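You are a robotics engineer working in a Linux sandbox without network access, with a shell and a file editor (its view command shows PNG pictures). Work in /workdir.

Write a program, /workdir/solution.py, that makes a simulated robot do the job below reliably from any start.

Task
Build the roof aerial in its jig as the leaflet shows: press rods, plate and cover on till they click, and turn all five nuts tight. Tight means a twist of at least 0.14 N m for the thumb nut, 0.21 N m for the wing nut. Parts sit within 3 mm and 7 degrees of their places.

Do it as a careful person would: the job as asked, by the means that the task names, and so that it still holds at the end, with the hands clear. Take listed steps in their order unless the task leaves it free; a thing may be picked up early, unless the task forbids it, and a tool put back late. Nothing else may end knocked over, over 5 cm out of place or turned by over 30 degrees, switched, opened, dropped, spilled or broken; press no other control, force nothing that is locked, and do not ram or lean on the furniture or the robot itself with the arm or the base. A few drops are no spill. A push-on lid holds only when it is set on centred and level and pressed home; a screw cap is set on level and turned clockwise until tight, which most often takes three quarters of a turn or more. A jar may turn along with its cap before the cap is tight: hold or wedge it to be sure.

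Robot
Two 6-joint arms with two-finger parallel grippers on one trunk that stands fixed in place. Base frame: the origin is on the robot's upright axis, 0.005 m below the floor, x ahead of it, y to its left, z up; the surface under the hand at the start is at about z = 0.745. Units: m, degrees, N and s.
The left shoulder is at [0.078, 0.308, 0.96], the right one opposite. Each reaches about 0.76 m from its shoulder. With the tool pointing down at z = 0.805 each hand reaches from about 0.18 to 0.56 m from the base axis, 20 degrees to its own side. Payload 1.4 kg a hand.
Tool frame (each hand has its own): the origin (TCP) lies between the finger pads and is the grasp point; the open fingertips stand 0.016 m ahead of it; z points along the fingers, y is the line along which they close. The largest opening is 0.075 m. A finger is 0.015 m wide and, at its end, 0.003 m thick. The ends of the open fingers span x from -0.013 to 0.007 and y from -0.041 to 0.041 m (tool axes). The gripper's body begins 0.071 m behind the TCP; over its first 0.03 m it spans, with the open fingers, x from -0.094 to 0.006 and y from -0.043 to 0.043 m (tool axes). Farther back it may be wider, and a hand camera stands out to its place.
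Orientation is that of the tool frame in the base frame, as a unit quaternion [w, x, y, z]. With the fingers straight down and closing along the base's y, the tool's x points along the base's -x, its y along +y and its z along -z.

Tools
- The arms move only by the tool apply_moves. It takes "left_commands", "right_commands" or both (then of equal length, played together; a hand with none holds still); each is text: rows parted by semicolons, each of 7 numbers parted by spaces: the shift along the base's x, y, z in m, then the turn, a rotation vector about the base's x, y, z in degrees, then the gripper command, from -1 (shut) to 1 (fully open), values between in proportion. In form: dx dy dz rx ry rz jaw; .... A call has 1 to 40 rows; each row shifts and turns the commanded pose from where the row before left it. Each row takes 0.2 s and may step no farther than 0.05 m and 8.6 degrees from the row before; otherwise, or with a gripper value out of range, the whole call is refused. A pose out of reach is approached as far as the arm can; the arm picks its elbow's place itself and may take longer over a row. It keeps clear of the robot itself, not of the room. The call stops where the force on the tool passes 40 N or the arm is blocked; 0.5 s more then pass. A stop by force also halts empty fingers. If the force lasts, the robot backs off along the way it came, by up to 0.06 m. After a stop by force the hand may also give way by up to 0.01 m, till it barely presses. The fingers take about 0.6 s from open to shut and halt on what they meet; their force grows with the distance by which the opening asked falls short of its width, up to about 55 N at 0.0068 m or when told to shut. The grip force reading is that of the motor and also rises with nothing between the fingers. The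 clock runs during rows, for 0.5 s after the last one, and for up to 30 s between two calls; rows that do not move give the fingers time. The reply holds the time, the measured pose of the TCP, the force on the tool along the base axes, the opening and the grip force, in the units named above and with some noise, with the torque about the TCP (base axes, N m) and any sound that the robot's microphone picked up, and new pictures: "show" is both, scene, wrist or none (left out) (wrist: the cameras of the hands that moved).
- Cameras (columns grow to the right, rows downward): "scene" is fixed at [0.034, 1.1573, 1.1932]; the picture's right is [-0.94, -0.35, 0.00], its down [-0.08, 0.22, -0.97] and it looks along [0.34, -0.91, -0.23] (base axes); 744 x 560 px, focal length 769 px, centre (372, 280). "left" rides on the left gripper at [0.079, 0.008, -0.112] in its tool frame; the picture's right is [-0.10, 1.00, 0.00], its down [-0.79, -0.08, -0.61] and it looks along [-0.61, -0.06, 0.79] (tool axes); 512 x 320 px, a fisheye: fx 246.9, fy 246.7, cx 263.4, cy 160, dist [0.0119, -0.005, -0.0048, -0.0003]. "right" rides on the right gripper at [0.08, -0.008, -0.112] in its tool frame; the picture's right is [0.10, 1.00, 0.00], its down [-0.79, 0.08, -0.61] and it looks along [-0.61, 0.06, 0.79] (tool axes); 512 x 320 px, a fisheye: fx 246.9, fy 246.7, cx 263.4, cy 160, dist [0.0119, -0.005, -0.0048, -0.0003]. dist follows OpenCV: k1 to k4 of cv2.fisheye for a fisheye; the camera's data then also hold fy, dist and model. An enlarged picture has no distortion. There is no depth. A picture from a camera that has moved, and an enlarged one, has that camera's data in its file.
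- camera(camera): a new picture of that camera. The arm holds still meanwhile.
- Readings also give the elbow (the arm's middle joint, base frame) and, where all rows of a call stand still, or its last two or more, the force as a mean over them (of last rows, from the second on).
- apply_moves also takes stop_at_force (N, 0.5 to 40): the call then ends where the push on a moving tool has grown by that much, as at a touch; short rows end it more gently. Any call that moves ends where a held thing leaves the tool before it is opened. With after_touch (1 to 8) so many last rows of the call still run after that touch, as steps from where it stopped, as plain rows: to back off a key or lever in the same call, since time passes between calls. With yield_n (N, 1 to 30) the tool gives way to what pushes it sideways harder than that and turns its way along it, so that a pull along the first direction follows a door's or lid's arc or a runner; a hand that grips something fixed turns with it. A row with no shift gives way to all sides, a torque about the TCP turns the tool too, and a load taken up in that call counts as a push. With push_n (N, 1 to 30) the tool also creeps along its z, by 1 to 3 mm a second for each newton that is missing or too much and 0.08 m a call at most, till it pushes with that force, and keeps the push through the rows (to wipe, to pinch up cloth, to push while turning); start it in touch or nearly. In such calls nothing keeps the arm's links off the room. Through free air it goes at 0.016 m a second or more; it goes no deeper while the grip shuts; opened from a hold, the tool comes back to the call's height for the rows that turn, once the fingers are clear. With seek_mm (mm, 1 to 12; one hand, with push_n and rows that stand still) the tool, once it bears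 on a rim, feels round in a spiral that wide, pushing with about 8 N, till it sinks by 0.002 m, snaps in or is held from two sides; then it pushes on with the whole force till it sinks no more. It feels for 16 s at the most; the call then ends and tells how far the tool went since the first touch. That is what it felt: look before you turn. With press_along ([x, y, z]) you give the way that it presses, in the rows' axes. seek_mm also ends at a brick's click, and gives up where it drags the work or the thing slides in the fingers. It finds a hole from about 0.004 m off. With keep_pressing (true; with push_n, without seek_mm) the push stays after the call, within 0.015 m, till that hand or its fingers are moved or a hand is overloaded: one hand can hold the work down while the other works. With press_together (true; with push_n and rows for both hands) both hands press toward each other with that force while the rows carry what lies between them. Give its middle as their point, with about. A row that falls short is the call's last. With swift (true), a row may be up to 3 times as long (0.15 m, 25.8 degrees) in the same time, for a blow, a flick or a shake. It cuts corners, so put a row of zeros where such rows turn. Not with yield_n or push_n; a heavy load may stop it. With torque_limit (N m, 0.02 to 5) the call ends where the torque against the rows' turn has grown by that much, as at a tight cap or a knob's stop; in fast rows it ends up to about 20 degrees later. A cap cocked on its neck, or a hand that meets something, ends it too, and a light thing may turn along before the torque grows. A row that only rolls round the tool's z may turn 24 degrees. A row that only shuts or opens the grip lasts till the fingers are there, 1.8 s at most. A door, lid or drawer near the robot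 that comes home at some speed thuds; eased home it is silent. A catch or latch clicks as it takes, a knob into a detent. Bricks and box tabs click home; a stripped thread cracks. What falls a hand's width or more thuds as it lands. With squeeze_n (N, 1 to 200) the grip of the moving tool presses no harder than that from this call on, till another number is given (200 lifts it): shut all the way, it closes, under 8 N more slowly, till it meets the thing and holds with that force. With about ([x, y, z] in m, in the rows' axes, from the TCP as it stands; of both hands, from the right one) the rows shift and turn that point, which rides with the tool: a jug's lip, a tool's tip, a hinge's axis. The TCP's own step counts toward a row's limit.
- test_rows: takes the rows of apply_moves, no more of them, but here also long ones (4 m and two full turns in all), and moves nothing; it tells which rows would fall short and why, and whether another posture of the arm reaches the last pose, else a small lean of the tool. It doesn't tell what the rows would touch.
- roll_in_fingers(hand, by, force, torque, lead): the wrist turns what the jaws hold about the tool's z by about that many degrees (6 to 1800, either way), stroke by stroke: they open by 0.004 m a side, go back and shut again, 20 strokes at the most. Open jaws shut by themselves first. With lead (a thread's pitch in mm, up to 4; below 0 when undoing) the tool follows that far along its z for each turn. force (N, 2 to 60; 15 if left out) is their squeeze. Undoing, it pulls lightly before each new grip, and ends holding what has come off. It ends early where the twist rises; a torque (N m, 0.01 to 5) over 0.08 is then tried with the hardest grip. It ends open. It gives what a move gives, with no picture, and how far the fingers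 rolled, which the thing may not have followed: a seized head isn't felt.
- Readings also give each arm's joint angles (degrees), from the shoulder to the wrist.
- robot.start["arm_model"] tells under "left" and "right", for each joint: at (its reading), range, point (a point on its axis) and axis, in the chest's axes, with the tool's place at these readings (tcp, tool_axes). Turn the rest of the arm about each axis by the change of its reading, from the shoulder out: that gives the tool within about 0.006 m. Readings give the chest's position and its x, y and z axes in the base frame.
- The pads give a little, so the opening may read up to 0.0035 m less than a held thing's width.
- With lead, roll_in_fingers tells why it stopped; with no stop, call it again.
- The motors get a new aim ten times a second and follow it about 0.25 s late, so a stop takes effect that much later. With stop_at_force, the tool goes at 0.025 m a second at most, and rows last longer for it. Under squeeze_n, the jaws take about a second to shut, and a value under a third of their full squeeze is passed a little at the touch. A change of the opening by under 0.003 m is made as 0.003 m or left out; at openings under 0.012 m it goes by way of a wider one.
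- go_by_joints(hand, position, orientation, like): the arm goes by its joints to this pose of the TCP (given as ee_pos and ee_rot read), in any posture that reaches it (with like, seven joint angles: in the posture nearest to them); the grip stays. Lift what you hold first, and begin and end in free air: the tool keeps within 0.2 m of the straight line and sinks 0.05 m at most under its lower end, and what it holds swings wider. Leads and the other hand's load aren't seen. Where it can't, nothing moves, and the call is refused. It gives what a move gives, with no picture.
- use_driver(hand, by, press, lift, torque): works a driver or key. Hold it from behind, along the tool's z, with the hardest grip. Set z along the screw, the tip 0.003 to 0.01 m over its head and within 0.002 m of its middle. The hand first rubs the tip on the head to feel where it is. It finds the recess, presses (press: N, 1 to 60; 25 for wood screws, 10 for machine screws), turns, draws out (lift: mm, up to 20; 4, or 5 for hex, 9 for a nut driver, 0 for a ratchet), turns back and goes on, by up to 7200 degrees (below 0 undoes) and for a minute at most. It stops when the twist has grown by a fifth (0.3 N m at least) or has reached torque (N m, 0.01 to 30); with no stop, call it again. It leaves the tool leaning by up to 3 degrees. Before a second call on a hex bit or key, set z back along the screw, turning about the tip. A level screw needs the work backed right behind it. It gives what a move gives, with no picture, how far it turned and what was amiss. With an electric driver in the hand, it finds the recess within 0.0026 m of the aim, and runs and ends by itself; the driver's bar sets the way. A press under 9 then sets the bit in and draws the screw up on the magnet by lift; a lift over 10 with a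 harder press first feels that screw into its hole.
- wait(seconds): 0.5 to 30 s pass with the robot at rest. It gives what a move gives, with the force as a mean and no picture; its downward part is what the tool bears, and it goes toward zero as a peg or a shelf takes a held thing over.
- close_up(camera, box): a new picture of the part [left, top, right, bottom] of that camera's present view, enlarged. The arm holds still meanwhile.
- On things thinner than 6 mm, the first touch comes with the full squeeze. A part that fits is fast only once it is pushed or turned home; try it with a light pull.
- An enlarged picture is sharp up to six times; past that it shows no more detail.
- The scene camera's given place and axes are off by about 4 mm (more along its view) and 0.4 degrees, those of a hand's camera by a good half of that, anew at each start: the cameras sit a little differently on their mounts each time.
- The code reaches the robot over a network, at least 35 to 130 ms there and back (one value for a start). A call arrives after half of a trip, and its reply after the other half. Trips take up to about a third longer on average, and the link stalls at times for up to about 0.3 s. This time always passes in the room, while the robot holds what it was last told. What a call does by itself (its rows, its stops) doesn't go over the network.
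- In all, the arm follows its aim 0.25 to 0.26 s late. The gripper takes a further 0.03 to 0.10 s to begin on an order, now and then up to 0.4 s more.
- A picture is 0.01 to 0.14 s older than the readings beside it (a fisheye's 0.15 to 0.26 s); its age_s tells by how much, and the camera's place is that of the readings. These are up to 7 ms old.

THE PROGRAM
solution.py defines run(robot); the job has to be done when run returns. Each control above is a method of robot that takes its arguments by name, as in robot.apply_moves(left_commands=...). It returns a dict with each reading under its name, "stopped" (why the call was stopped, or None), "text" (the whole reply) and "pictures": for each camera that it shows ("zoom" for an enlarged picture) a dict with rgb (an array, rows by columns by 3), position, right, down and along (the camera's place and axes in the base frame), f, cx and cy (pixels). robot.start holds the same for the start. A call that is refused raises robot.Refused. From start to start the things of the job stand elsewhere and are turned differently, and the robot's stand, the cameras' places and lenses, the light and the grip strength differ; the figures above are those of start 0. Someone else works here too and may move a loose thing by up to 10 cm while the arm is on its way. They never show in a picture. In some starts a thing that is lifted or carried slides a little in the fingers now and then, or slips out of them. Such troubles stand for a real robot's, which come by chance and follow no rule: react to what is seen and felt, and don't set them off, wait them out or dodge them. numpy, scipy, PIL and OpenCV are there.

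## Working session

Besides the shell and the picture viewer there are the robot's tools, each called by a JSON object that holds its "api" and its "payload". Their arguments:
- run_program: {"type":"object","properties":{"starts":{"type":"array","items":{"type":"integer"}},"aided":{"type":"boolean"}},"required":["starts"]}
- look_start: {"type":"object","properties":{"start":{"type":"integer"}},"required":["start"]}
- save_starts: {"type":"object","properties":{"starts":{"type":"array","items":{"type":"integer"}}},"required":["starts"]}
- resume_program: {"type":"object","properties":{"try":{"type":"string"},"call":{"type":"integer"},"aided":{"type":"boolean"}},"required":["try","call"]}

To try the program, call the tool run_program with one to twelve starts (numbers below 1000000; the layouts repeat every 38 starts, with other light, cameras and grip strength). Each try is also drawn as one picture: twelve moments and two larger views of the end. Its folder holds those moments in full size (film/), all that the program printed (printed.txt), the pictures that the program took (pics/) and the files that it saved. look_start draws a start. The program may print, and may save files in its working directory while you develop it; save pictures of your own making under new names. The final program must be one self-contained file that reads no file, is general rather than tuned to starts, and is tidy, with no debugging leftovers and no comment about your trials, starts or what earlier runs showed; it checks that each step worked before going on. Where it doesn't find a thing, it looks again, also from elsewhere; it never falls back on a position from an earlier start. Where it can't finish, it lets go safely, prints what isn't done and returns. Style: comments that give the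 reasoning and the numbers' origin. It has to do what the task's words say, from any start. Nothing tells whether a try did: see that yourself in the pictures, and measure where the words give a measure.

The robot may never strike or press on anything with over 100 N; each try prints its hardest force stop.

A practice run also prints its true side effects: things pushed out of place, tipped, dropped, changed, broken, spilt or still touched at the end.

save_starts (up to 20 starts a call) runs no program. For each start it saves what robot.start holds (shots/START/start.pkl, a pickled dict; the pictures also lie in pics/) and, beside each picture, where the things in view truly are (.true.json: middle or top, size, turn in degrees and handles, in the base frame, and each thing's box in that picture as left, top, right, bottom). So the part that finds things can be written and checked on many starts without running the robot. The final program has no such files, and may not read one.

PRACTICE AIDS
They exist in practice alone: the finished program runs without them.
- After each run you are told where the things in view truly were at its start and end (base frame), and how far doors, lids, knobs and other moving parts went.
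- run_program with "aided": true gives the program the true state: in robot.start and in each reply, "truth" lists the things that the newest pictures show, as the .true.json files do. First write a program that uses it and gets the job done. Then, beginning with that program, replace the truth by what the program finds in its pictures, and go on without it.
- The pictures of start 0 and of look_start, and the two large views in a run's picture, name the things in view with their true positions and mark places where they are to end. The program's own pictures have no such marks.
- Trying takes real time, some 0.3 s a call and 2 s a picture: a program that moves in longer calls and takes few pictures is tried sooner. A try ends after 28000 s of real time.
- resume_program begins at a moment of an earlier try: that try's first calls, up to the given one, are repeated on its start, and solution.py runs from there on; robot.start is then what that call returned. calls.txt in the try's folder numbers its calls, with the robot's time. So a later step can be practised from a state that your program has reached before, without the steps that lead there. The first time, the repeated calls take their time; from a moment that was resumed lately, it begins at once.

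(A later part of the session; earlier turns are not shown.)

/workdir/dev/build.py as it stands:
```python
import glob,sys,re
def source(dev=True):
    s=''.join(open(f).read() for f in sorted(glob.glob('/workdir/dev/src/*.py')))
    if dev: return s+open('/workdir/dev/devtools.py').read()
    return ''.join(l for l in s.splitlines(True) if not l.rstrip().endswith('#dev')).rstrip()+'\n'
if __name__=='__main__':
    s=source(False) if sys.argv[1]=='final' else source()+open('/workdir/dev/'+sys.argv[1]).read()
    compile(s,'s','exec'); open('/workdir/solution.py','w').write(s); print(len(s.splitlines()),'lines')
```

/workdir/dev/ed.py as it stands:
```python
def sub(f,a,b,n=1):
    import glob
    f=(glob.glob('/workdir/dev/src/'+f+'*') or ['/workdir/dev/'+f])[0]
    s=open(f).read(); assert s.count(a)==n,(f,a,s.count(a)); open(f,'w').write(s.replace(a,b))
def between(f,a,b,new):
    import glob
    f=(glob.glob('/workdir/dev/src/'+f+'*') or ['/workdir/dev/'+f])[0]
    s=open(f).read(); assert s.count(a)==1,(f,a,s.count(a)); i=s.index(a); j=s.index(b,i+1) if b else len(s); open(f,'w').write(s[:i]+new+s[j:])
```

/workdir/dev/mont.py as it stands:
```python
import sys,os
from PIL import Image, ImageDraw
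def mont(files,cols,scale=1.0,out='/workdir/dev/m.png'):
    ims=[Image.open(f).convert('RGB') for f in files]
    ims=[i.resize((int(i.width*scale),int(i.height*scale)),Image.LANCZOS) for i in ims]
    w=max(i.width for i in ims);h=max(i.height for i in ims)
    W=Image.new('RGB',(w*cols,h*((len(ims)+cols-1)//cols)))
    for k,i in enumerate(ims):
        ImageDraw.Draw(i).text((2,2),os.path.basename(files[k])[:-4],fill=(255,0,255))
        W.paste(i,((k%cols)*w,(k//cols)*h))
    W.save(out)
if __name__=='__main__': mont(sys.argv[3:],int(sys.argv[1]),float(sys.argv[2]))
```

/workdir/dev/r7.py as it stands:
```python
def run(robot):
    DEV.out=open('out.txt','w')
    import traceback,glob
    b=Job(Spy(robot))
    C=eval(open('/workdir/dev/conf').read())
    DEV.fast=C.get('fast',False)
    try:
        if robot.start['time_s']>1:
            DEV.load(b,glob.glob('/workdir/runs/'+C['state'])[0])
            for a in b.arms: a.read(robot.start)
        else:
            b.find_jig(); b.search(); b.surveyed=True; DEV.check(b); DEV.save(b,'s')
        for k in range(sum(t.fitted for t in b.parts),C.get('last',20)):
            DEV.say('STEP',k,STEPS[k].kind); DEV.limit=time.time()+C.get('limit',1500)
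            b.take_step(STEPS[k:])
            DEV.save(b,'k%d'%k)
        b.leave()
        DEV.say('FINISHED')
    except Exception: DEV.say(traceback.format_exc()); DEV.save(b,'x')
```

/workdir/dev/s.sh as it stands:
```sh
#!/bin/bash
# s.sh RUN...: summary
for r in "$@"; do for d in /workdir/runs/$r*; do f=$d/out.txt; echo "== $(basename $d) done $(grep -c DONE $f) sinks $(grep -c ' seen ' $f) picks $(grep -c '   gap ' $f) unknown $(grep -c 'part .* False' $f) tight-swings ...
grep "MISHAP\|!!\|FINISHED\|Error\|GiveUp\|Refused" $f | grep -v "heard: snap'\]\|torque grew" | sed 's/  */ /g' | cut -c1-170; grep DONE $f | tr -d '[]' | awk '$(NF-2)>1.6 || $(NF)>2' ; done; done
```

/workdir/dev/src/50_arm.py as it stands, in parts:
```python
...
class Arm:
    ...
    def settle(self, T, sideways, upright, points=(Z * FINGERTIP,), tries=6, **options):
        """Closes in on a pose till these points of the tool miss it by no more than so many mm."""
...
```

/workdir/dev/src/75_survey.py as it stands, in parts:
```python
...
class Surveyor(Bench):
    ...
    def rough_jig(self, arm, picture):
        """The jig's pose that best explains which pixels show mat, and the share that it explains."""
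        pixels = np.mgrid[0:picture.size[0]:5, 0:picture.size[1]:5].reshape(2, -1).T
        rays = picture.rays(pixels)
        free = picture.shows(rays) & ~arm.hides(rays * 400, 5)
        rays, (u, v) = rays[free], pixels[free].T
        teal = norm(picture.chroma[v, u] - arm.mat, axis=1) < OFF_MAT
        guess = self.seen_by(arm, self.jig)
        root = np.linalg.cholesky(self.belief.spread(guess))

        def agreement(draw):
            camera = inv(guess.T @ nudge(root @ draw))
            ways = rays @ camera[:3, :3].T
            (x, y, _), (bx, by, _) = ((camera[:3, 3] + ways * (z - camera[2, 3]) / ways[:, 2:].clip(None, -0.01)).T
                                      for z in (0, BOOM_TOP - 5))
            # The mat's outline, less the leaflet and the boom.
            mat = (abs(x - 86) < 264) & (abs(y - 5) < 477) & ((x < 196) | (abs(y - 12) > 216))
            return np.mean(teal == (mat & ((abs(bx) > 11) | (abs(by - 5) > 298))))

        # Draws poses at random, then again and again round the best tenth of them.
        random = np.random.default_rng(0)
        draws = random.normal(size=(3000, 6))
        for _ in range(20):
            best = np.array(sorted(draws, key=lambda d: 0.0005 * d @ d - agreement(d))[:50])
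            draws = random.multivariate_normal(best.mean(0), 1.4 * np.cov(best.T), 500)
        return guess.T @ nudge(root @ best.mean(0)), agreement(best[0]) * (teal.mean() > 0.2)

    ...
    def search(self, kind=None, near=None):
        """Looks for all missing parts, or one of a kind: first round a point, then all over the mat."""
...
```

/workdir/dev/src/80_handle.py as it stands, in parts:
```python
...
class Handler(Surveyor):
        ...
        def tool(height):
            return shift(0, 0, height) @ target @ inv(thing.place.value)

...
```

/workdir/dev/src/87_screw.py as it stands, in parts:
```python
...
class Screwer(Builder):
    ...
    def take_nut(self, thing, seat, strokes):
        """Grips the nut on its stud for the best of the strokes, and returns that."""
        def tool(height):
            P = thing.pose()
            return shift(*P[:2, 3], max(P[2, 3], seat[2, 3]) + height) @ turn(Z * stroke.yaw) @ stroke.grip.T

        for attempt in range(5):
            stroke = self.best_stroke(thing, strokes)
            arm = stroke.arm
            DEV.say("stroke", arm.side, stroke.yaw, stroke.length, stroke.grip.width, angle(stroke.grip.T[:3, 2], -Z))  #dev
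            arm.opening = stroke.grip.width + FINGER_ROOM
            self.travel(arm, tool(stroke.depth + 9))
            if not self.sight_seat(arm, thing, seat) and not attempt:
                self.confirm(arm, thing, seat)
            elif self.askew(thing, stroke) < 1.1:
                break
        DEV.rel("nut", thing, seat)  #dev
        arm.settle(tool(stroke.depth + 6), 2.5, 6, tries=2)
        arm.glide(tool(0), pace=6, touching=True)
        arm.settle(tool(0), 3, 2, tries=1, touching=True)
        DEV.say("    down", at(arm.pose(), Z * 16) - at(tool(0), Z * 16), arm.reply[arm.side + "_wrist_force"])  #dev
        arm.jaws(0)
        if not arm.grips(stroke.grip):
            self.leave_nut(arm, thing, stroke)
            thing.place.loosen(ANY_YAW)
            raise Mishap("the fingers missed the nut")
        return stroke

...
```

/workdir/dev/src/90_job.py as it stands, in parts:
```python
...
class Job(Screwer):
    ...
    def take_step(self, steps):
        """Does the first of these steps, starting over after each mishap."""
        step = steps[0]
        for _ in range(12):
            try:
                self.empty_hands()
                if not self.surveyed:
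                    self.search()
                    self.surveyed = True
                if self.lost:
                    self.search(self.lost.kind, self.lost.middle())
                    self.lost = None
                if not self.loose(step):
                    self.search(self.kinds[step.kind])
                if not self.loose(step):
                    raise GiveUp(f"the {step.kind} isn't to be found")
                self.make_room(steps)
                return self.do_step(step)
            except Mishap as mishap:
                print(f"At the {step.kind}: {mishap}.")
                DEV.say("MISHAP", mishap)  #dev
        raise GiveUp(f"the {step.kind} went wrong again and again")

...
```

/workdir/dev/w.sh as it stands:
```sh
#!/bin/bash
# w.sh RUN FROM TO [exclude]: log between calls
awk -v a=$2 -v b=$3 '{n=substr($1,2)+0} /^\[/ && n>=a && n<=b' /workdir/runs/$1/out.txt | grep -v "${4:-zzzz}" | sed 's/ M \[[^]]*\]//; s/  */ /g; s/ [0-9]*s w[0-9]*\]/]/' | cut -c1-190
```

```bash
cd /workdir/dev; grep -n "MISHAP" ../runs/042_start8/out.txt; ./w.sh 042_start8 338 375 'swing' | cut -c1-150; echo; ./w.sh 042_start8 758 776 'swing' | cut -c1-150; echo;  ./w.sh 042_start6 834 850 'swing' | cut -c1-150
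```

```text
115:[97 115s w188] MISHAP the fingers missed it
125:[104 125s w198] MISHAP it has slipped from the fingers
126:[105 126s w199] MISHAP it has fallen
416:[423 482s w836] MISHAP it doesn't go on
783:[772 915s w1495] MISHAP the fingers missed the nut
1041:[986 1184s w2171] MISHAP it has slipped from the fingers
1042:[987 1185s w2172] MISHAP it has fallen
[338] fit 143 l jig sc 0.81 len 153 d [-0.5 -0. -0.2] [-0. -0. 0.] sur 0.83
[338] fit 144 l medium rod sc 0.79 len 242 d [-0.3 -0. -0. ] [-0. 0.1 -0. ] sur 0.75
[338] fit 145 l medium rod held sc 0.8 len 176 d [-0. -0. 0.] [-0.1 -0.1 0. ] sur 0.24
[338] seen [ 0.1 0.2 13.3 0.1 0.3 0.3] F [0.5, 0.2, 0.0] gap 14.9
[338] settle 0 [ 0.1 0.2 -1.2]
[339] sink 7 [-0.8 0.8 6.8 0.1 0.2 0. ] F [0.9, 0.2, 0.2] gap 14.9
[340] sink 1 [-0.2 0. 5.4 0. 0. -0. ] F [-1.6, 0.3, 2.3] gap 14.9
[341] sink -0 [-0.2 0. 5. -0. -0. -0.1] F [0.5, -0.6, 1.9] gap 14.9
[344] fit 146 l jig sc 0.8 len 158 d [-0.3 0.1 -0.3] [-0. -0. -0.] sur 0.77
[344] fit 147 l medium rod sc 0.8 len 244 d [ 0. 0. -0.1] [ 0. 0. -0.1] sur 0.35
[344] fit 148 l medium rod held sc 0.8 len 176 d [-0.1 -0. 0.1] [-0. -0. -0.] sur 0.18
[344] seen [ 1.6 -0.1 19.1 -0.1 -0. 0.1] F [-2.6, 1.4, -0.9] gap 14.9
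[345] settle 1 [-0.3 0.3 -0.5]
[346] sink 7 [-0.2 0.5 6.5 0. 0.3 0. ] F [-2.0, 0.9, 1.2] gap 14.9
[347] sink 1 [ 0.1 0.1 5.5 -0.1 0.3 -0.1] F [-1.4, 0.6, 4.4] gap 14.9
[348] sink -0 [ 0.1 -0.1 5.2 0. 0.1 -0.1] F [2.3, -0.8, 4.8] gap 14.9
[351] fit 149 l jig sc 0.8 len 151 d [0.4 0.2 0.5] [-0. -0.1 -0. ] sur 1.04
[351] fit 150 l medium rod sc 0.79 len 247 d [0. 0.1 0.1] [-0. 0.2 -0.1] sur 0.71
[351] fit 151 l medium rod held sc 0.79 len 176 d [ 0. -0. 0.] [-0.1 -0.1 0. ] sur 0.28
[351] seen [-2.3 1.1 12.2 0.2 0.3 0. ] F [1.0, -1.0, -0.7] gap 14.9
[352] settle 1 [-0.2 -0. 1.3]
[353] sink 7 [-0.7 1. 6.5 0.1 0.2 0.1] F [-2.4, 0.0, 1.4] gap 14.9
[354] sink 1 [-0. -0.3 5.7 -0.2 0. -0. ] F [-0.5, -1.2, 5.4] gap 14.9
[355] sink -0 [-0.1 -0.2 5.5 -0.2 0. -0. ] F [1.0, -1.9, 4.2] gap 14.9
[358] fit 152 l jig sc 0.81 len 155 d [-0.2 -0.3 -0.2] [-0. -0.1 -0. ] sur 0.77
[358] fit 153 l medium rod sc 0.79 len 244 d [-0.2 -0.1 -0. ] [ 0. 0. -0.] sur 0.47
[358] fit 154 l medium rod held sc 0.8 len 176 d [ 0. 0. -0.] [-0.1 -0. 0. ] sur 0.21
[358] seen [-0.5 1.2 15.3 0.2 0.2 0.2] F [0.3, 0.2, 0.4] gap 14.9
[363] settle 4 [0.6 0.2 2.3]
[364] sink 7 [-0.8 -1.2 6.6 -0.1 0.1 -0.1] F [-0.9, 1.1, 0.7] gap 14.9
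[365] sink 1 [-0.2 -1.1 5.7 -0. -0. -0.1] F [0.5, -1.5, 1.8] gap 14.9
[366] sink -0 [-0.3 -1. 5.4 -0. -0. -0.1] F [0.7, 0.7, 4.4] gap 14.9
[369] fit 155 l jig sc 0.8 len 158 d [-0.3 0.1 -0.5] [-0. -0.1 0. ] sur 0.82
[369] fit 156 l medium rod sc 0.8 len 242 d [-0. 0. -0.2] [-0. 0. 0.1] sur 0.5
[369] fit 157 l medium rod held sc 0.8 len 176 d [-0. -0. 0.] [-0. -0. -0.] sur 0.08
[369] seen [ 2.1 0.6 18.9 -0.1 -0.2 0.3] F [-1.6, 0.7, -1.1] gap 14.9
[370] settle 1 [ 0.2 0.4 -0.7]
[371] sink 7 [-0.5 1.5 7.4 0.1 0.3 -0.1] F [-3.6, 2.8, -0.4] gap 14.9
[372] sink 1 [-0.1 1.3 7.2 0.1 0.2 -0.1] F [0.3, -0.8, 4.9] gap 14.9
[373] sink -0 [ 0.2 1.2 6.9 0.1 0.2 -0.1] F [0.7, 0.2, 6.5] gap 14.9

[761] settle 4 [-0.1 0.9 0.2]
[762] sink 6 [-1.4 -0.2 5.8 -0.1 0.3 0. ] F [-2.1, -1.2, 0.4] gap 19.9
[763] lift [array([0., 0., 3.]), array([ 0., 0., 41.])] -1.27
[765] fit 316 r jig sc 0.78 len 87 d [-1. 0.4 -0.1] [-0. 0. 0.1] sur 1.79
[765] fit 317 r plate sc 0.81 len 305 d [-0.3 0.3 0.2] [-0.5 0.1 0.4] sur 2.21
[765] fit 318 r balun sc 0.76 len 232 d [-0. 0.1 0.2] [ 0.1 -0.1 0.1] sur 0.84
[765] fit 319 r thumb nut sc 0.8 len 155 d [-0.1 -0.5 0.5] [-0.1 0. 0.1] sur 0.44
[765] end [-1. -0.8 6.1 -0.1 0.3 0. ]
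[765] stroke right -340 160 22.4 30.0
[767] fit 320 r jig sc 0.5 len 19 d [-0.5 0. 0.4] [0. 0. 0.] sur 0.44
[767] fit 321 r plate sc 0.72 len 284 d [-0.2 -0.6 0.3] [-0.1 -0.7 0. ] sur 2.11
[767] fit 322 r balun sc 0.74 len 236 d [-0. 0.1 -0.5] [ 0.4 -0.4 -0.1] sur 1.57
[767] fit 323 r thumb nut sc 0.79 len 163 d [ 0.4 -1.6 -0.4] [0.1 0. 0.6] sur 1.6
[767] nut [ -0.1 -0.3 4.8 0.1 0.1 -89.5]
[767] settle 0 [ 1.5 -1. 2.7]
[769] settle 0 [1.4 1.5 3. ]
[769] down [1.4 1.5 3. ] [1.5, 0.5, 0.3]
[772] MISHAP the fingers missed the nut
[772] stroke right -340 160 22.4 30.0
[774] fit 324 r jig sc 0.5 len 19 d [0.1 0.2 0.3] [-0. -0. -0.] sur 0.41
[774] fit 325 r plate sc 0.71 len 290 d [ 0.5 -0.7 0.8] [-0.2 -0.5 -0.2] sur 1.84
[774] fit 326 r balun sc 0.73 len 236 d [ 1. 0.1 -0.3] [ 0.2 -0.1 0. ] sur 4.53
[774] fit 327 r thumb nut sc 0.78 len 163 d [-0.5 -1.7 1.1] [ 0.1 -0. 0.5] sur 2.65
[774] nut [ -0.7 -0.4 5. 0.2 0. -89.2]
[774] settle 0 [0.4 0.2 2.7]
[776] settle 0 [-0.6 -0.3 -1.8]
[776] down [-0.6 -0.3 -1.8] [-4.7, -1.8, -0.6]

[834] settle 4 [-0. 0.3 -0.5]
[835] sink 6 [-1. -0.1 5.4 -0.1 0.1 0.1] F [-0.8, -1.6, 0.8] gap 20.4
[836] lift [array([0., 0., 3.]), array([ 0., 0., 41.])] -1.07
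[838] fit 358 r jig sc 0.81 len 97 d [-0.1 1. -0.1] [-0. 0. 0.] sur 1.94
[838] fit 359 r plate sc 0.81 len 379 d [ 0.3 0.4 -0.4] [-0.3 0. -0. ] sur 1.74
[838] fit 360 r balun sc 0.78 len 242 d [-0.2 0. 0.4] [-0. 0.1 0.2] sur 1.3
[838] fit 361 r thumb nut sc 0.77 len 163 d [0.1 0.1 0.3] [0. 0.2 0.1] sur 0.16
[838] end [-1. -0.4 5.8 -0. 0.3 0.1]
[838] stroke right 0 140 22.4 40.0
[840] fit 362 r jig sc 0.37 len 39 d [-0.6 2.3 2.8] [ 0. 0. -0.] sur None
[840] fit 363 r plate sc 0.51 len 201 d [-1.3 0.9 2.8] [-0.7 -1. 0.4] sur 4.17
[840] fit 364 r balun sc 0.7 len 143 d [-0.4 6.5 4.3] [-0.1 -0.3 0.1] sur 26.39
[840] fit 365 r thumb nut sc 0.77 len 144 d [-0.3 0.2 -0.8] [-0.1 0. 0.7] sur 0.81
[840] nut [ -0.1 -0. 5. -0. 0. 135.4]
[841] settle 1 [-1.2 0.1 -3.5]
[843] settle 0 [0.6 1. 3.3]
[843] down [0.6 1. 3.3] [-3.8, -1.1, -0.5]
[846] MISHAP the fingers missed the nut
[846] stroke right 0 140 22.4 40.0
[848] fit 366 r jig sc 0.45 len 19 d [-0.6 -0.2 -0.1] [-0. 0. -0.] sur 0.49
[848] fit 367 r plate sc 0.64 len 197 d [-2.3 3.2 1. ] [-0. -0.5 0.7] sur 8.58
[848] fit 368 r balun sc 0.75 len 174 d [ 0.3 0.3 -0.1] [-0.2 0.1 -0.2] sur 1.05
[848] fit 369 r thumb nut sc 0.79 len 168 d [ 0.2 -1. 0.3] [-0.1 0.1 0.7] sur 0.87
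[848] nut [ 0.1 -0.1 5. 0.1 0. 135.8]
[849] settle 1 [-1.1 -0.3 -1.6]
[850] settle 0 [-0.3 0.4 1.1]
[850] down [-0.3 0.4 1.1] [-2.0, -1.7, -0.5]
```

```bash
cd /workdir/dev; ./w.sh 042_start8 318 336 'swing\|settle\|jig' | cut -c1-170;  ./w.sh 042_start8 376 470 'swing\| fit \|seen\|settle\|sink 7\|sink 1' | cut -c1-150; python mont.py 3 0.75 ../runs/042_start8/f0344_148* ../runs/042_start8/f0344_146* ../runs/042_start8/f0351_151*
```

```text
[322] sink 7 [-0.8 0.6 9.2 0.1 0.3 0.2] F [1.6, 0.2, 0.9] gap 14.9
[323] sink 1 [-0.1 0. 5.5 -0. 0.3 0.1] F [0.1, -0.8, 4.4] gap 14.9
[324] sink -0 [-0.1 0. 5.3 -0. 0.3 0.1] F [-0.5, -0.3, 2.8] gap 14.9
[327] fit 141 l medium rod sc 0.79 len 242 d [-0. -0.2 0.1] [-0. 0.1 -0.1] sur 0.49
[327] fit 142 l medium rod held sc 0.8 len 176 d [-0. -0. 0.] [-0.1 -0.1 0. ] sur 0.33
[327] seen [-1.4 1.2 11.1 0.2 0.4 0.3] F [5.3, -2.0, -0.3] gap 14.9
[333] sink 7 [-1. 0.5 5.8 -0. 0.2 0.2] F [-1.0, 0.4, 0.2] gap 14.9
[334] sink 1 [-0.4 -0. 5.2 -0. 0.2 0.1] F [0.0, -1.2, 4.3] gap 14.9
[335] sink -0 [-0.5 -0.1 5.1 -0.1 0.2 0.1] F [1.3, -1.6, 3.4] gap 14.9
[384] sink -0 [-0.3 0.3 4.4 0.1 -0.3 -0. ] F [1.0, -1.9, 1.6] gap 14.9
[404] sink -0 [-0.9 2. 6.5 0. 0.1 0. ] F [2.3, -2.2, 5.5] gap 14.9
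[415] sink -0 [-0.5 -1.3 4.9 0. -0. -0.2] F [-0.4, 0.1, 3.3] gap 14.9
[423] MISHAP it doesn't go on
[428] down [ 0.9 -0.1 0.7 0. -0.2 -0.2] F [-1.2, 0.7, -0.3] gap 14.9
[431] plan medium rod 1.72 left final [-123.7 62.8 0. ] -> [ 0. 165.6 36. ] up 0 0 w 16.0 tip [-0. -1.9 14.8] lean 20 20
[431] plan medium rod 2.14 left final [ 83.9 378.2 0. ] -> [ 0. 165.6 36. ] up 1 0 w 16.0 tip [-0. -2.8 15.2] lean 30 30
[436] gap 14.9 16.0 54.7
[436] lift [array([0., 0., 3.]), array([ 0., 0., 41.])] -0.4
[450] sink -0 [-0.5 -0.3 5.2 0. 0. -0. ] F [-0.5, -0.3, 3.9] gap 14.9
[461] lift [array([0., 0., 3.]), array([ 0., 0., 41.])] -1.4
[463] end [-0.6 -0.1 1.7 -0. -0.3 0.2]
```

View /workdir/dev/m.png

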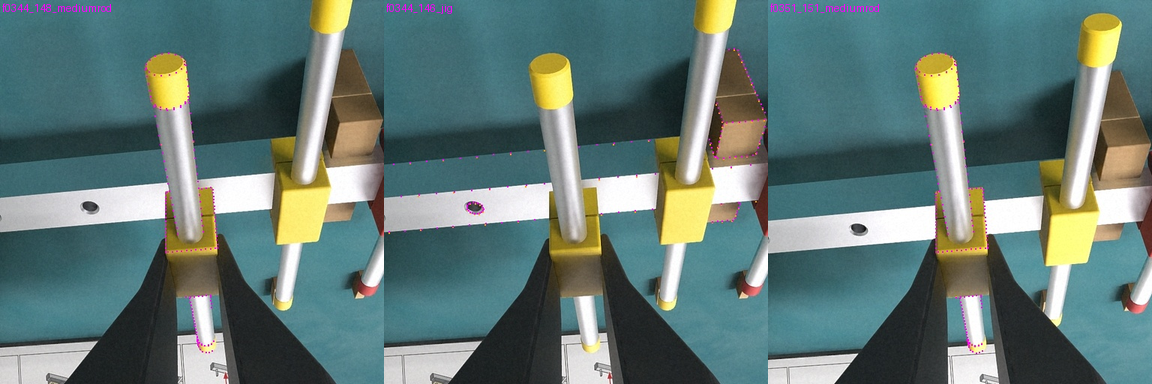

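```bash
cd /workdir/dev; cat > t56.py <<'E'
import glob,re,sys,collections
import numpy as np
D=collections.defaultdict(list)
for pre in sys.argv[1:]:
  for f in sorted(glob.glob('/workdir/runs/%s*/out.txt'%pre)):
    cur=None
    for l in open(f):
        m=re.search(r'STEP (\d+) (.*)',l)
        if m: cur=[]; D[m[2].split()[-1] if 'rod' in m[2] else m[2]].append((f.split('/')[3][:3]+'/'+f.split('start')[1].split('/')[0],cur))
        if ' seen ' in l: cur.append(None)
        m=re.search(r'sink \S+ \[([^]]*)\]',l)
        if m and cur: cur[-1]=np.array(m[1].split(),float)[:3]
for k,v in D.items():
    n=[len(c) for _,c in v if c]; print(k,len(n),'attempts',sorted(collections.Counter(n).items()))
    print('    ',' '.join(r+':'+','.join('%.0f'%a[2] for a in c[:-1] if a is not None) for r,c in v if len(c)>1))
E
python t56.py 038 039 040 041 042
```

```text
reflector 6 attempts [(1, 4), (2, 2)]
     039/14:20 042/8:21
washer 6 attempts [(1, 5), (2, 1)]
     039/14:14
wing nut 17 attempts [(1, 11), (2, 4), (6, 1), (11, 1)]
     038/10:12 039/14:13,14,13,13,14,13,14,14,13,14 039/14:12,12,12,12,12 039/14:13 041/13:12 041/15:12
saddle 6 attempts [(1, 5), (2, 1)]
     039/1:28
strap 6 attempts [(1, 6)]
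     
rod 64 attempts [(1, 46), (2, 9), (3, 3), (5, 1), (6, 2), (8, 1), (14, 1), (15, 1)]
     039/1:4 039/1:5 039/1:6 039/14:5 039/14:5 041/0:12 041/13:7 041/15:7,6 042/0:6,1,0,12,5,1,1,6,6,1,6,13,5,6 042/18:5 042/18:5,5,7,6 042/18:6,5,12,13,6 042/6:6 042/6:6,12,6,6,6,6,12 042/6:12,13 042/8:6,5,12,12,7 042/8:5,5,5,5,6,5,7,4,12,6,5,12,5 042/8:6,6
plate 8 attempts [(1, 6), (13, 2)]
     039/1:4,11,12,4,12,4,4,11,5,5,5,4 041/0:12,7,7,7,7,7,7,12,7,11,7,7
dipole 8 attempts [(1, 5), (2, 3)]
     039/14:16 041/15:16 042/6:15
balun 8 attempts [(1, 8)]
     
thumb nut 15 attempts [(1, 9), (2, 4), (3, 1), (5, 1)]
     039/1:11,11,11,11 041/0:11 041/13:12 042/6:10 042/6:10 042/8:11,11
cover 6 attempts [(1, 3), (2, 1), (6, 1), (10, 1)]
     039/1:7 041/7:28,28,28,27,26,26,26,26,26 042/8:6,6,6,4,7
```

```bash
cd /workdir/dev; python - <<'E'
import glob,re
import numpy as np
np.set_printoptions(linewidth=200,precision=1,suppress=True)
for f in sorted(glob.glob('/workdir/runs/0[34][9128]*/out.txt')):
    z=[np.array(m[1].split(),float) for l in open(f) if (m:=re.search(r'  down \[([^]]*)\] \[',l))]
    if z: z=np.array(z); print(f.split('/')[3],len(z),'hi',(z[:,2]>2).sum(),'lo',(z[:,2]<-2).sum(),'side',(np.hypot(z[:,0],z[:,1])>3).sum(),z[z[:,2]>2,2])
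E
python t42.py 039 041 042 2>&1 | tail -12
```

```text
031_start1 14 hi 1 lo 2 side 1 [3.6]
031_start5 21 hi 0 lo 0 side 0 []
038_start10 2 hi 0 lo 0 side 0 []
038_start3 12 hi 0 lo 0 side 0 []
039_start1 80 hi 6 lo 2 side 0 [3.  5.2 2.2 2.4 2.7 4.9]
039_start14 69 hi 4 lo 1 side 1 [2.2 2.1 2.2 2.1]
041_start0 3 hi 0 lo 0 side 0 []
041_start13 12 hi 0 lo 0 side 0 []
041_start15 12 hi 0 lo 1 side 0 []
041_start7 6 hi 0 lo 0 side 0 []
042_start6 7 hi 1 lo 0 side 0 [3.3]
042_start8 13 hi 1 lo 1 side 0 [3.]
2 short 661 rms before 0.30 after 0.27 [ 0.5  -0.05] slope 0.37
2 over 443 rms before 0.32 after 0.29 [ 0.28 -0.06] slope 0.14
2 near 158 rms before 0.03 after 0.15 [0.37 0.03] slope 1.23
3 short 530 rms before 0.33 after 0.28 [ 0.56 -0.08] slope 0.34
3 over 303 rms before 0.31 after 0.26 [ 0.19 -0.04] slope 0.08
3 near 429 rms before 0.06 after 0.18 [0.62 0.01] slope 0.79
4 short 255 rms before 0.23 after 0.19 [ 1.05 -0.12] slope 0.57
4 over 39 rms before 0.20 after 0.15 [ 0.24 -0.03] slope 0.08
4 near 968 rms before 0.07 after 0.07 [0.98 0.  ] slope 0.99
5 short 135 rms before 0.37 after 0.32 [ 1.37 -0.33] slope 0.57
5 over 10 rms before 0.28 after 0.16 [ 1.94 -0.55] slope -0.05
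5 near 1117 rms before 0.11 after 0.11 [0.96 0.  ] slope 0.99
```

```bash
cd /workdir/dev; cat > e.py <<'E'
from ed import *
sub('87_','arm.settle(tool(0), 3, 2, tries=1, touching=True)','arm.settle(tool(0), 3, 2, tries=3, touching=True)')
sub('90_','for _ in range(12):','for _ in range(20):')
E
python e.py; for d in ../runs/0[234]*; do f=$d/out.txt; [ -f $f ] && awk -v d=$(basename $d) '/ plan /{p=$5" "$6} / gap [0-9.]+ [0-9.]+ /{n++} /slipped from|has fallen/{if(!/fallen/)s=s" ["p" "$1"]"} END{if(n>4)print d,n,s}' $f; done; cat ../runs/042_start8/printed.txt | tail -20 | cut -c1-250
```

```text
031_start1 28 
031_start5 27 
038_start10 9 
039_start1 28 
039_start14 34 
040_start16 12 
040_start5 29 
041_start0 28  [medium rod [499]
041_start13 37 
041_start15 30 
041_start7 22 
042_start0 14  [short rod [328]
042_start18 10 
042_start6 29 
042_start8 31  [balun 7.56 [104] [wing nut [986]
At the short rod: the fingers missed it.
At the short rod: it has slipped from the fingers.
At the short rod: it has fallen.
At the medium rod: it doesn't go on.
At the thumb nut: the fingers missed the nut.
At the wing nut: it has slipped from the fingers.
At the wing nut: it has fallen.
```

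```bash
cd /workdir/dev; ./w.sh 041_start0 494 508 'settle\|jig' | cut -c1-170; echo; ./w.sh 042_start0 322 336 'settle\|jig' | cut -c1-170; echo; ./w.sh 042_start8 98 112 'settle\|jig' | cut -c1-170; echo; ./w.sh 042_start8 978 994 'settle\|jig' | cut -c1-170; grep -l "left the\|slipped" ../runs/0[012]*/out.txt ../runs/03*/out.txt
```

```text
[496] gap 6.5 7.88 55.5
[496] lift (array([0., 0., 3.]), array([ 0., 0., 41.])) -0.57
[498] fit 236 l medium rod held sc 0.77 len 89 d [-0.1 -0.1 0.9] [-0.5 0.1 0.1] sur 1.02
[498] swing left 4 22
[499] !! apply_moves ['stopped in row 12 (left hand): the held thing left the tool; the commanded pose is now the measured one']
[499] MISHAP it has slipped from the fingers
[500] MISHAP it has fallen
[501] swing left 1 22
[505] blob 238 [144. 271.] 6 None [('thumb nut', 0.12, 141, 32, 12)]
[506] blob 239 [ -8. 285.] 6 None [('thumb nut', 0.34, 131, 76, 0)]
[507] blob 240 [ -5. 199.] 7 None [('thumb nut', 0.14, 56, 89, 0)]
[507] swing left 1 22

[327] gap 6.3 7.97 55.1
[327] lift [array([0., 0., 3.]), array([ 0., 0., 41.])] -0.4
[328] !! apply_moves ['stopped in row 7 (left hand): the held thing left the tool; the commanded pose is now the measured one']
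[328] MISHAP it has slipped from the fingers
[329] MISHAP it has fallen
[329] aim left [213.5 295.4 8. ] 0.24 [-15. 53.7 59.2 30.4 3.9 8.2] 0.0
[330] swing left 1 22
[334] blob 172 [218. 291.] 0 None [('short rod', 0.77, 341, 95, 0), ('medium rod', 0.5, 341), ('long rod', 0.47, 342)]
[334] plan short rod 9.95 left via [202.8 294.7 8. ] -> [-131.5 453.3 8. ] up 90 90 w 27.6 tip [-1. 0. 7.1] lean 50 50
[334] swing left 2 22
[336] fit 173 l short rod sc 0.79 len 323 d [ 0.6 -0.3 -2.2] [ 0.1 0.4 -0.6] sur 2.92

[99] fit 60 l balun sc 0.69 len 276 d [-6.7 -1. 1.3] [-0.1 -0.2 1.4] sur 2.66
[103] gap 17.8 20.01 54.8
[103] lift [array([0., 0., 3.]), array([ 0., 0., 41.])] -0.57
[104] !! apply_moves ['stopped in row 7 (left hand): the held thing left the tool; the commanded pose is now the measured one']
[104] MISHAP it has slipped from the fingers
[105] MISHAP it has fallen
[105] aim left [126.9 237.7 8. ] 0.1 [-20.7 45.4 70.6 26.7 8.6 12.6] 0.0
[106] swing left 1 22
[110] blob 62 [132. 239.] 34 None [('balun', 0.76, 300, 97, 2), ('wing nut', 0.47, 180), ('long rod', 0.4, 251)]
[110] plan balun NONE [ 126.7 239.4 10.5 -0.3 0.1 -179.6]
[110] plan balun 6.11 left via [126.7 239.4 10.5] -> [-145. 12. 0.] up 0 0 w 11.4 tip [-1.3 0. 7.5] lean 40 40
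[110] swing left 1 22
[112] fit 63 l balun sc 0.68 len 300 d [-1.5 0.7 -1.3] [ 0.2 -0.1 0.3] sur 3.03

[979] fit 433 r wing nut sc 0.71 len 173 d [0.8 2.2 0.4] [0.1 0.1 0.2] sur 3.04
[983] gap 31.7 32.6 54.8
[983] lift [array([0., 0., 3.]), array([ 0., 0., 41.])] -0.4
[985] fit 434 r wing nut held sc 0.74 len 140 d [ 2. -0.9 3.3] [ 0.6 0.9 -0.7] sur 3.02
[985] swing right 3 22
[986] !! apply_moves ['heard: thud', 'stopped in row 5 (right hand): the held thing left the tool; the commanded pose is now the measured one']
[986] MISHAP it has slipped from the fingers
[987] MISHAP it has fallen
[987] aim left [-128.7 61.1 8. ] -0.1 [-46.4 43.5 63.8 62. 6.4 40.2] 0.0
[988] swing right 1 22
[990] swing left 1 22
[994] blob 436 [-119. 70.] 11 None [('wing nut', 0.74, 190, 60, 0), ('washer', 0.25, 142), ('thumb nut', 0.22, 139)]
[994] plan wing nut 4.14 right via [-143.2 -220.2 6.7] -> [-105. -228. 3.8] up 88 35 w 32.6 tip [ 0. 3.8 12.6] lean 18 35
[994] plan wing nut 1.12 right final [-117.9 73.3 0. ] -> [ 0. -142.1 62. ] up 0 0 w 32.6 tip [ 0. 0. 10.] lean 0 0
[994] plan wing nut 3.69 right via [-149. -297.3 6.7] -> [ -75. -408. 2.8] up 88 25 w 32.6 tip [ 0. 3.5 12. ] lean 28 35
[994] swing left 1 22
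../runs/031_start1/out.txt
../runs/038_start10/out.txt
```

```bash
cd /workdir/dev; python build.py r7.py; cat conf
```

```text
2609 lines
dict(limit=900,fast=True)
```

{"api": "run_program", "payload": {"starts": [0,18,6,7], "aided": true}}

```text
start 0: the program ran to its end; ended at 1368 s after 1073 calls; force stops 0; side effects: none; picture: runs/043_start0/film.png
truly, at the start (base frame, m): dipole loop middle [0.465, -0.477, 0.773], turned -94.0 degrees; balun board middle [0.637, 0.095, 0.774], turned -4.0 degrees; reflector grid middle [0.459, -0.556, 0.815], turned 86.0 degrees; nylon washer middle [0.397, -0.285, 0.769], turned -94.0 degrees; mast saddle middle [0.553, -0.355, 0.764], turned -94.0 degrees; mast strap middle [0.615, -0.359, 0.775], turned -94.0 degrees; short director rod middle [0.429, 0.285, 0.77], turned -94.0 degrees; short director rod middle [0.72, 0.142, 0.765], turned -36.0 degrees; medium director rod middle [0.424, 0.209, 0.77], turned -94.0 degrees; medium director rod middle [0.596, 0.236, 0.77], turned -94.0 degrees; medium director rod middle [0.518, 0.317, 0.765], turned -93.0 degrees; long director rod middle [0.427, 0.247, 0.77], turned -94.0 degrees; long director rod middle [0.599, 0.274, 0.77], turned -94.0 degrees; terminal plate middle [0.363, 0.14, 0.774], turned -92.0 degrees; thumb nut middle [0.505, -0.167, 0.765], turned -77.0 degrees; thumb nut middle [0.413, -0.052, 0.765], turned -108.0 degrees
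truly, at the end (base frame, m): dipole loop middle [0.486, -0.164, 0.812], turned -94.0 degrees; reflector grid middle [0.479, -0.258, 0.847], turned -94.0 degrees; nylon washer middle [0.477, -0.278, 0.809], turned -169.0 degrees; mast saddle middle [0.471, -0.364, 0.81], turned 86.0 degrees; mast strap middle [0.472, -0.364, 0.825], turned -94.0 degrees; short director rod middle [0.505, 0.142, 0.804], turned -94.0 degrees; short director rod middle [0.503, 0.104, 0.804], turned -94.0 degrees; medium director rod middle [0.5, 0.066, 0.804], turned -94.0 degrees; medium director rod middle [0.498, 0.028, 0.804], turned -94.0 degrees; medium director rod middle [0.495, -0.01, 0.804], turned 86.0 degrees; long director rod middle [0.493, -0.048, 0.804], turned 86.0 degrees; long director rod middle [0.49, -0.086, 0.804], turned 86.0 degrees; terminal plate middle [0.486, -0.141, 0.808], turned -94.0 degrees; thumb nut middle [0.507, -0.143, 0.825], turned -90.0 degrees; terminal cover middle [0.486, -0.141, 0.823], turned -94.0 degrees; wing nut middle [0.477, -0.279, 0.826], turned 82.0 degrees
At the medium rod: the fingers missed it.
At the medium rod: it has moved.
At the medium rod: it has moved.
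At the long rod: it has slipped from the fingers.
At the long rod: it has fallen.

start 18: the program ran to its end; ended at 1455 s after 1308 calls; force stops 0; side effects: none; picture: runs/043_start18/film.png
truly, at the start (base frame, m): dipole loop middle [0.498, -0.328, 0.767], turned -94.0 degrees; balun board middle [0.672, 0.244, 0.768], turned -4.0 degrees; reflector grid middle [0.493, -0.407, 0.809], turned 86.0 degrees; nylon washer middle [0.431, -0.136, 0.763], turned -94.0 degrees; mast saddle middle [0.33, -0.202, 0.758], turned -100.0 degrees; mast strap middle [0.648, -0.211, 0.77], turned -94.0 degrees; short director rod middle [0.464, 0.434, 0.764], turned -94.0 degrees; short director rod middle [0.629, 0.347, 0.764], turned -94.0 degrees; medium director rod middle [0.459, 0.358, 0.764], turned -94.0 degrees; medium director rod middle [0.631, 0.385, 0.764], turned -94.0 degrees; medium director rod middle [0.467, 0.472, 0.764], turned -94.0 degrees; long director rod middle [0.496, 0.513, 0.75], turned 86.0 degrees; long director rod middle [0.709, 0.481, 0.759], turned 103.0 degrees; terminal plate middle [0.424, 0.277, 0.768], turned -106.0 degrees; thumb nut middle [0.659, 0.059, 0.759], turned -46.0 degrees; thumb nut middle [0.667, 0.133, 0.759], turned -131.0 degrees
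truly, at the end (base frame, m): dipole loop middle [0.518, -0.014, 0.807], turned -94.0 degrees; balun board middle [0.69, 0.243, 0.764], turned -4.0 degrees; reflector grid middle [0.493, -0.407, 0.809], turned 86.0 degrees; nylon washer middle [0.431, -0.136, 0.763], turned -94.0 degrees; mast saddle middle [0.33, -0.202, 0.758], turned -100.0 degrees; mast strap middle [0.648, -0.211, 0.77], turned -94.0 degrees; short director rod middle [0.539, 0.292, 0.799], turned -94.0 degrees; short director rod middle [0.537, 0.254, 0.799], turned -94.0 degrees; medium director rod middle [0.534, 0.216, 0.799], turned -94.0 degrees; medium director rod middle [0.529, 0.14, 0.799], turned -94.0 degrees; medium director rod middle [0.532, 0.178, 0.799], turned -94.0 degrees; long director rod middle [0.527, 0.102, 0.799], turned -94.0 degrees; long director rod middle [0.524, 0.064, 0.799], turned -94.0 degrees; terminal plate middle [0.52, 0.008, 0.803], turned -94.0 degrees; thumb nut middle [0.706, 0.04, 0.761], turned -5.0 degrees; thumb nut middle [0.38, -0.085, 0.759], turned -129.0 degrees
At the short rod: the fingers missed it.
At the short rod: it has moved.
At the medium rod: the fingers missed it.
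At the medium rod: it has moved.

start 6: the program ran to its end; ended at 525 s after 407 calls; force stops 0; side effects: none; picture: runs/043_start6/film.png
truly, at the start (base frame, m): dipole loop middle [0.559, -0.42, 0.758], turned -85.0 degrees; balun board middle [0.644, 0.172, 0.759], turned 5.0 degrees; reflector grid middle [0.565, -0.498, 0.8], turned 95.0 degrees; nylon washer middle [0.463, -0.24, 0.754], turned -85.0 degrees; mast saddle middle [0.628, -0.286, 0.749], turned -85.0 degrees; mast strap middle [0.689, -0.281, 0.761], turned -85.0 degrees; short director rod middle [0.41, 0.328, 0.755], turned -85.0 degrees; short director rod middle [0.586, 0.267, 0.755], turned -85.0 degrees; medium director rod middle [0.37, 0.215, 0.75], turned -112.0 degrees; medium director rod middle [0.724, 0.239, 0.75], turned -58.0 degrees; medium director rod middle [0.379, 0.415, 0.74], turned -85.0 degrees; long director rod middle [0.413, 0.291, 0.755], turned -85.0 degrees; long director rod middle [0.62, 0.371, 0.75], turned 91.0 degrees; terminal plate middle [0.4, 0.112, 0.759], turned -176.0 degrees; thumb nut middle [0.45, -0.045, 0.75], turned -67.0 degrees; thumb nut middle [0.374, -0.124, 0.75], turned 84.0 degrees
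truly, at the end (base frame, m): dipole loop middle [0.559, -0.42, 0.758], turned -85.0 degrees; balun board middle [0.644, 0.172, 0.759], turned 5.0 degrees; reflector grid middle [0.565, -0.498, 0.8], turned 95.0 degrees; nylon washer middle [0.463, -0.24, 0.754], turned -85.0 degrees; mast saddle middle [0.628, -0.286, 0.749], turned -85.0 degrees; mast strap middle [0.689, -0.281, 0.761], turned -85.0 degrees; short director rod middle [0.506, 0.199, 0.79], turned -85.0 degrees; short director rod middle [0.509, 0.161, 0.79], turned -85.0 degrees; medium director rod middle [0.512, 0.124, 0.79], turned -85.0 degrees; medium director rod middle [0.724, 0.239, 0.75], turned -58.0 degrees; medium director rod middle [0.516, 0.086, 0.79], turned 95.0 degrees; long director rod middle [0.413, 0.291, 0.755], turned -85.0 degrees; long director rod middle [0.62, 0.371, 0.75], turned 91.0 degrees; terminal plate middle [0.4, 0.112, 0.759], turned -176.0 degrees; thumb nut middle [0.395, -0.189, 0.75], turned 145.0 degrees; thumb nut middle [0.374, -0.124, 0.75], turned 84.0 degrees
At the short rod: it has moved.

start 7: the program ran to its end; ended at 1435 s after 1201 calls; force stops 0; side effects: ae wing2 is still touched; picture: runs/043_start7/film.png
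truly, at the start (base frame, m): dipole loop middle [0.401, -0.272, 0.776], turned -83.0 degrees; balun board middle [0.464, 0.322, 0.777], turned 7.0 degrees; reflector grid middle [0.41, -0.351, 0.818], turned 97.0 degrees; nylon washer middle [0.299, -0.096, 0.772], turned -83.0 degrees; mast saddle middle [0.465, -0.137, 0.767], turned -83.0 degrees; mast strap middle [0.526, -0.129, 0.779], turned -83.0 degrees; short director rod middle [0.225, 0.47, 0.773], turned -83.0 degrees; short director rod middle [0.403, 0.415, 0.773], turned -83.0 degrees; medium director rod middle [0.409, 0.527, 0.768], turned -85.0 degrees; medium director rod middle [0.398, 0.453, 0.773], turned -83.0 degrees; medium director rod middle [0.209, 0.532, 0.768], turned 104.0 degrees; long director rod middle [0.229, 0.432, 0.773], turned -83.0 degrees; long director rod middle [0.528, 0.43, 0.768], turned 158.0 degrees; terminal plate middle [0.211, 0.304, 0.777], turned 116.0 degrees; thumb nut middle [0.437, 0.126, 0.768], turned -20.0 degrees; thumb nut middle [0.388, 0.131, 0.768], turned 55.0 degrees
truly, at the end (base frame, m): dipole loop middle [0.362, 0.04, 0.815], turned -83.0 degrees; balun board middle [0.36, 0.061, 0.821], turned 97.0 degrees; reflector grid middle [0.375, -0.054, 0.85], turned -83.0 degrees; nylon washer middle [0.377, -0.075, 0.812], turned -58.0 degrees; mast saddle middle [0.387, -0.161, 0.813], turned -83.0 degrees; mast strap middle [0.387, -0.161, 0.829], turned 97.0 degrees; short director rod middle [0.33, 0.306, 0.807], turned -83.0 degrees; short director rod middle [0.325, 0.344, 0.807], turned -83.0 degrees; medium director rod middle [0.339, 0.231, 0.807], turned 97.0 degrees; medium director rod middle [0.335, 0.268, 0.807], turned -83.0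 degrees; medium director rod middle [0.344, 0.193, 0.807], turned -83.0 degrees; long director rod middle [0.349, 0.155, 0.807], turned -84.0 degrees; long director rod middle [0.353, 0.117, 0.807], turned -83.0 degrees; terminal plate middle [0.36, 0.062, 0.811], turned 97.0 degrees; thumb nut middle [0.381, 0.064, 0.829], turned 101.0 degrees; terminal cover middle [0.36, 0.062, 0.827], turned 97.0 degrees
At the long rod: it has moved.
At the long rod: it has moved.
At the long rod: it has moved.
At the long rod: it has moved.
At the long rod: it has moved.
At the long rod: it has moved.
At the long rod: it has moved.
At the long rod: it has moved.
At the long rod: it has moved.
At the cover: it has moved.
At the wing nut: it doesn't go on.
```

```bash
cd /workdir/dev; ./s.sh 043
```

```text
== 043_start0 done 20 sinks 29 picks 34 unknown 0 tight-swings 1
[277 340s w498] MISHAP the fingers missed it
[279 342s w501] MISHAP it has moved
[427 521s w790] MISHAP it has moved
[478 588s w890] !! apply_moves ['stopped in row 5 (right hand): the held thing left the tool; the commanded pose is now the measured one']
[478 588s w890] MISHAP it has slipped from the fingers
[479 589s w890] MISHAP it has fallen
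[1073 1368s w2452] FINISHED
== 043_start18 done 9 sinks 21 picks 18 unknown 0 tight-swings 0
[92 119s w188] MISHAP the fingers missed it
[94 123s w194] MISHAP it has moved
[489 561s w817] MISHAP the fingers missed it
[491 574s w837] MISHAP it has moved
 raise GiveUp(f"the {step.kind} isn't to be found")
<run_path>.GiveUp: the balun isn't to be found
== 043_start6 done 4 sinks 10 picks 9 unknown 0 tight-swings 4
[149 168s w280] MISHAP it has moved
Refused: 1.04 is not a number from -1 to 1
== 043_start7 done 18 sinks 35 picks 28 unknown 0 tight-swings 1
[343 408s w644] MISHAP it has moved
[367 431s w681] MISHAP it has moved
[393 456s w724] MISHAP it has moved
[419 480s w764] MISHAP it has moved
[444 504s w809] MISHAP it has moved
[470 531s w853] MISHAP it has moved
[496 558s w899] MISHAP it has moved
[521 582s w940] MISHAP it has moved
[547 608s w983] MISHAP it has moved
[884 1046s w1762] MISHAP it has moved
[1178 1407s w3083] MISHAP it doesn't go on
 if time.time()>DEV.limit or os.path.exists('/workdir/STOP'): raise RuntimeError('time limit')
RuntimeError: time limit
```

```bash
cd /workdir/dev; grep -n "balun" ../runs/043_start18/out.txt | sed 's/  */ /g' | cut -c1-200 | head -40; grep -n "STEP" ../runs/043_start18/out.txt | tail -3
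```

```text
12:[18 24s w36] blob 10 [-115. 62.] 60 None [('cover', 0.83, 436, 99, 0), ('plate', 0.55, 533), ('balun', 0.4, 329)]
13:[19 24s w41] blob 11 [-112. 258.] 51 None [('plate', 0.82, 533, 94, 3), ('cover', 0.51, 436), ('balun', 0.42, 317)]
27:[33 40s w69] blob 21 [136. 241.] 36 None [('balun', 0.8, 315, 95, 3), ('washer', 0.48, 142), ('wing nut', 0.47, 185)]
52:[59 75s w125] blob 37 [-169. -229.] 46 None [('saddle', 0.82, 465, 99, 0), ('strap', 0.6, 466), ('balun', 0.55, 329)]
64:[71 85s w143] blob 45 [ 145. -215.] 51 None [('strap', 0.81, 466, 100, 0), ('saddle', 0.52, 465), ('balun', 0.44, 315)]
76:[83 96s w170] blob 53 [ 20. -430.] 93 None [('reflector', 0.74, 657, 98, 0), ('balun', 0.46, 317), ('strap', 0.44, 402)]
86:[83 96s w170] part balun (array([134.7, 239.9, 16.2]), 'z0 9.1 tilt 0 yaw 90')
101:[83 96s w171] plan balun NONE [134.7 239.9 9.2 0.3 -0.1 0.2]
102:[83 96s w173] plan balun 7.45 left via [134.7 239.9 9.2] -> [-135. 162. 6.] up 0 0 w 22.74 tip [-0.2 -3.2 4.3] lean 26 26
105:[87 112s w182] fit 54 l balun sc 0.7 len 315 d [ 5.3 -0.5 1.6] [-0.2 -0.6 -0.4] sur 3.37
110:[92 119s w188] plan balun NONE [136.5 240. 8.2 0.2 -0.4 -0.1]
111:[92 119s w191] plan balun 7.54 left via [136.5 240. 8.2] -> [-135. 162. 6.] up 0 0 w 22.74 tip [-0.2 -3.2 4.3] lean 26 26
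113:[94 123s w194] fit 55 l balun sc 0.32 len 317 d [-0.3 0.8 -1.3] [0.6 0. 0.4] sur None
114:[94 123s w194] blob 56 [136. 240.] 0 None [('balun', 0.36, 305, 67, 5)]
119:[98 126s w199] blob 58 [140. 240.] 36 None [('balun', 0.54, 300, 61, 9)]
123:[102 128s w202] blob 60 [137. 240.] 35 None [('balun', 0.57, 300, 60, 9)]
124:[103 128s w203] blob 61 [180. 61.] 76 None [('balun', 0.61, 301, 95, 0)]
128:[107 131s w207] blob 63 [136. 238.] 36 None [('balun', 0.45, 315, 55, 12)]
132:[111 134s w211] blob 65 [141. 233.] 30 None [('balun', 0.41, 302, 65, 9)]
136:[115 137s w215] blob 67 [135. 242.] 37 None [('balun', 0.44, 313, 61, 17)]
143:[122 143s w223] blob 70 [-98. 82.] 46 None [('balun', 0.49, 189, 98, 0)]
144:[123 143s w224] blob 71 [ 19. -118.] 14 None [('balun', 0.11, 82, 88, 46)]
155:[135 157s w239] blob 75 [-108. 13.] 10 None [('balun', 0.4, 181, 61, 0)]
156:[136 157s w240] blob 76 [-84. 28.] 10 None [('balun', 0.45, 211, 60, 0)]
157:[137 157s w241] blob 77 [-30. -60.] 10 None [('balun', 0.18, 173, 44, 0)]
166:[148 171s w254] blob 80 [ 244. -214.] 14 None [('balun', 0.37, 300, 45, 0)]
170:[152 174s w258] blob 82 [ -11. -278.] 12 None [('balun', 0.28, 170, 63, 45)]
174:[156 176s w262] blob 84 [ 75. -348.] 15 None [('balun', 0.34, 209, 48, 20)]
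181:[163 183s w270] blob 87 [ 74. -340.] 17 None [('balun', 0.37, 228, 63, 32)]
182:[164 183s w271] blob 88 [ 246. -468.] 11 None [('balun', 0.46, 197, 100, 0)]
186:[168 185s w277] blob 90 [ 76. -341.] 17 None [('balun', 0.39, 204, 59, 26)]
187:[169 185s w278] blob 91 [ -74. -341.] 15 None [('balun', 0.27, 256, 36, 12)]
191:[173 188s w281] blob 93 [ -75. -341.] 16 None [('balun', 0.27, 231, 47, 32)]
196:[179 195s w288] blob 95 [139. 239.] 34 None [('balun', 0.5, 300, 54, 12)]
200:[183 197s w292] blob 97 [137. 241.] 35 None [('balun', 0.56, 300, 59, 9)]
204:[187 200s w297] blob 99 [142. 228.] 27 None [('balun', 0.57, 273, 90, 3)]
205:[188 200s w298] blob 100 [-112. 110.] 13 None [('balun', 0.28, 102, 92, 0)]
209:[192 204s w302] blob 102 [136. 239.] 38 None [('balun', 0.48, 311, 61, 16)]
219:[202 212s w313] blob 106 [-98. 81.] 45 None [('balun', 0.55, 177, 99, 0)]
220:[203 212s w314] blob 107 [ 19. -120.] 12 None [('balun', 0.38, 203, 64, 24)]
1077:[1090 1272s w1723] STEP 8 dipole
1103:[1109 1299s w1758] STEP 9 balun
1298:    b.take_step(STEPS[k:])
```

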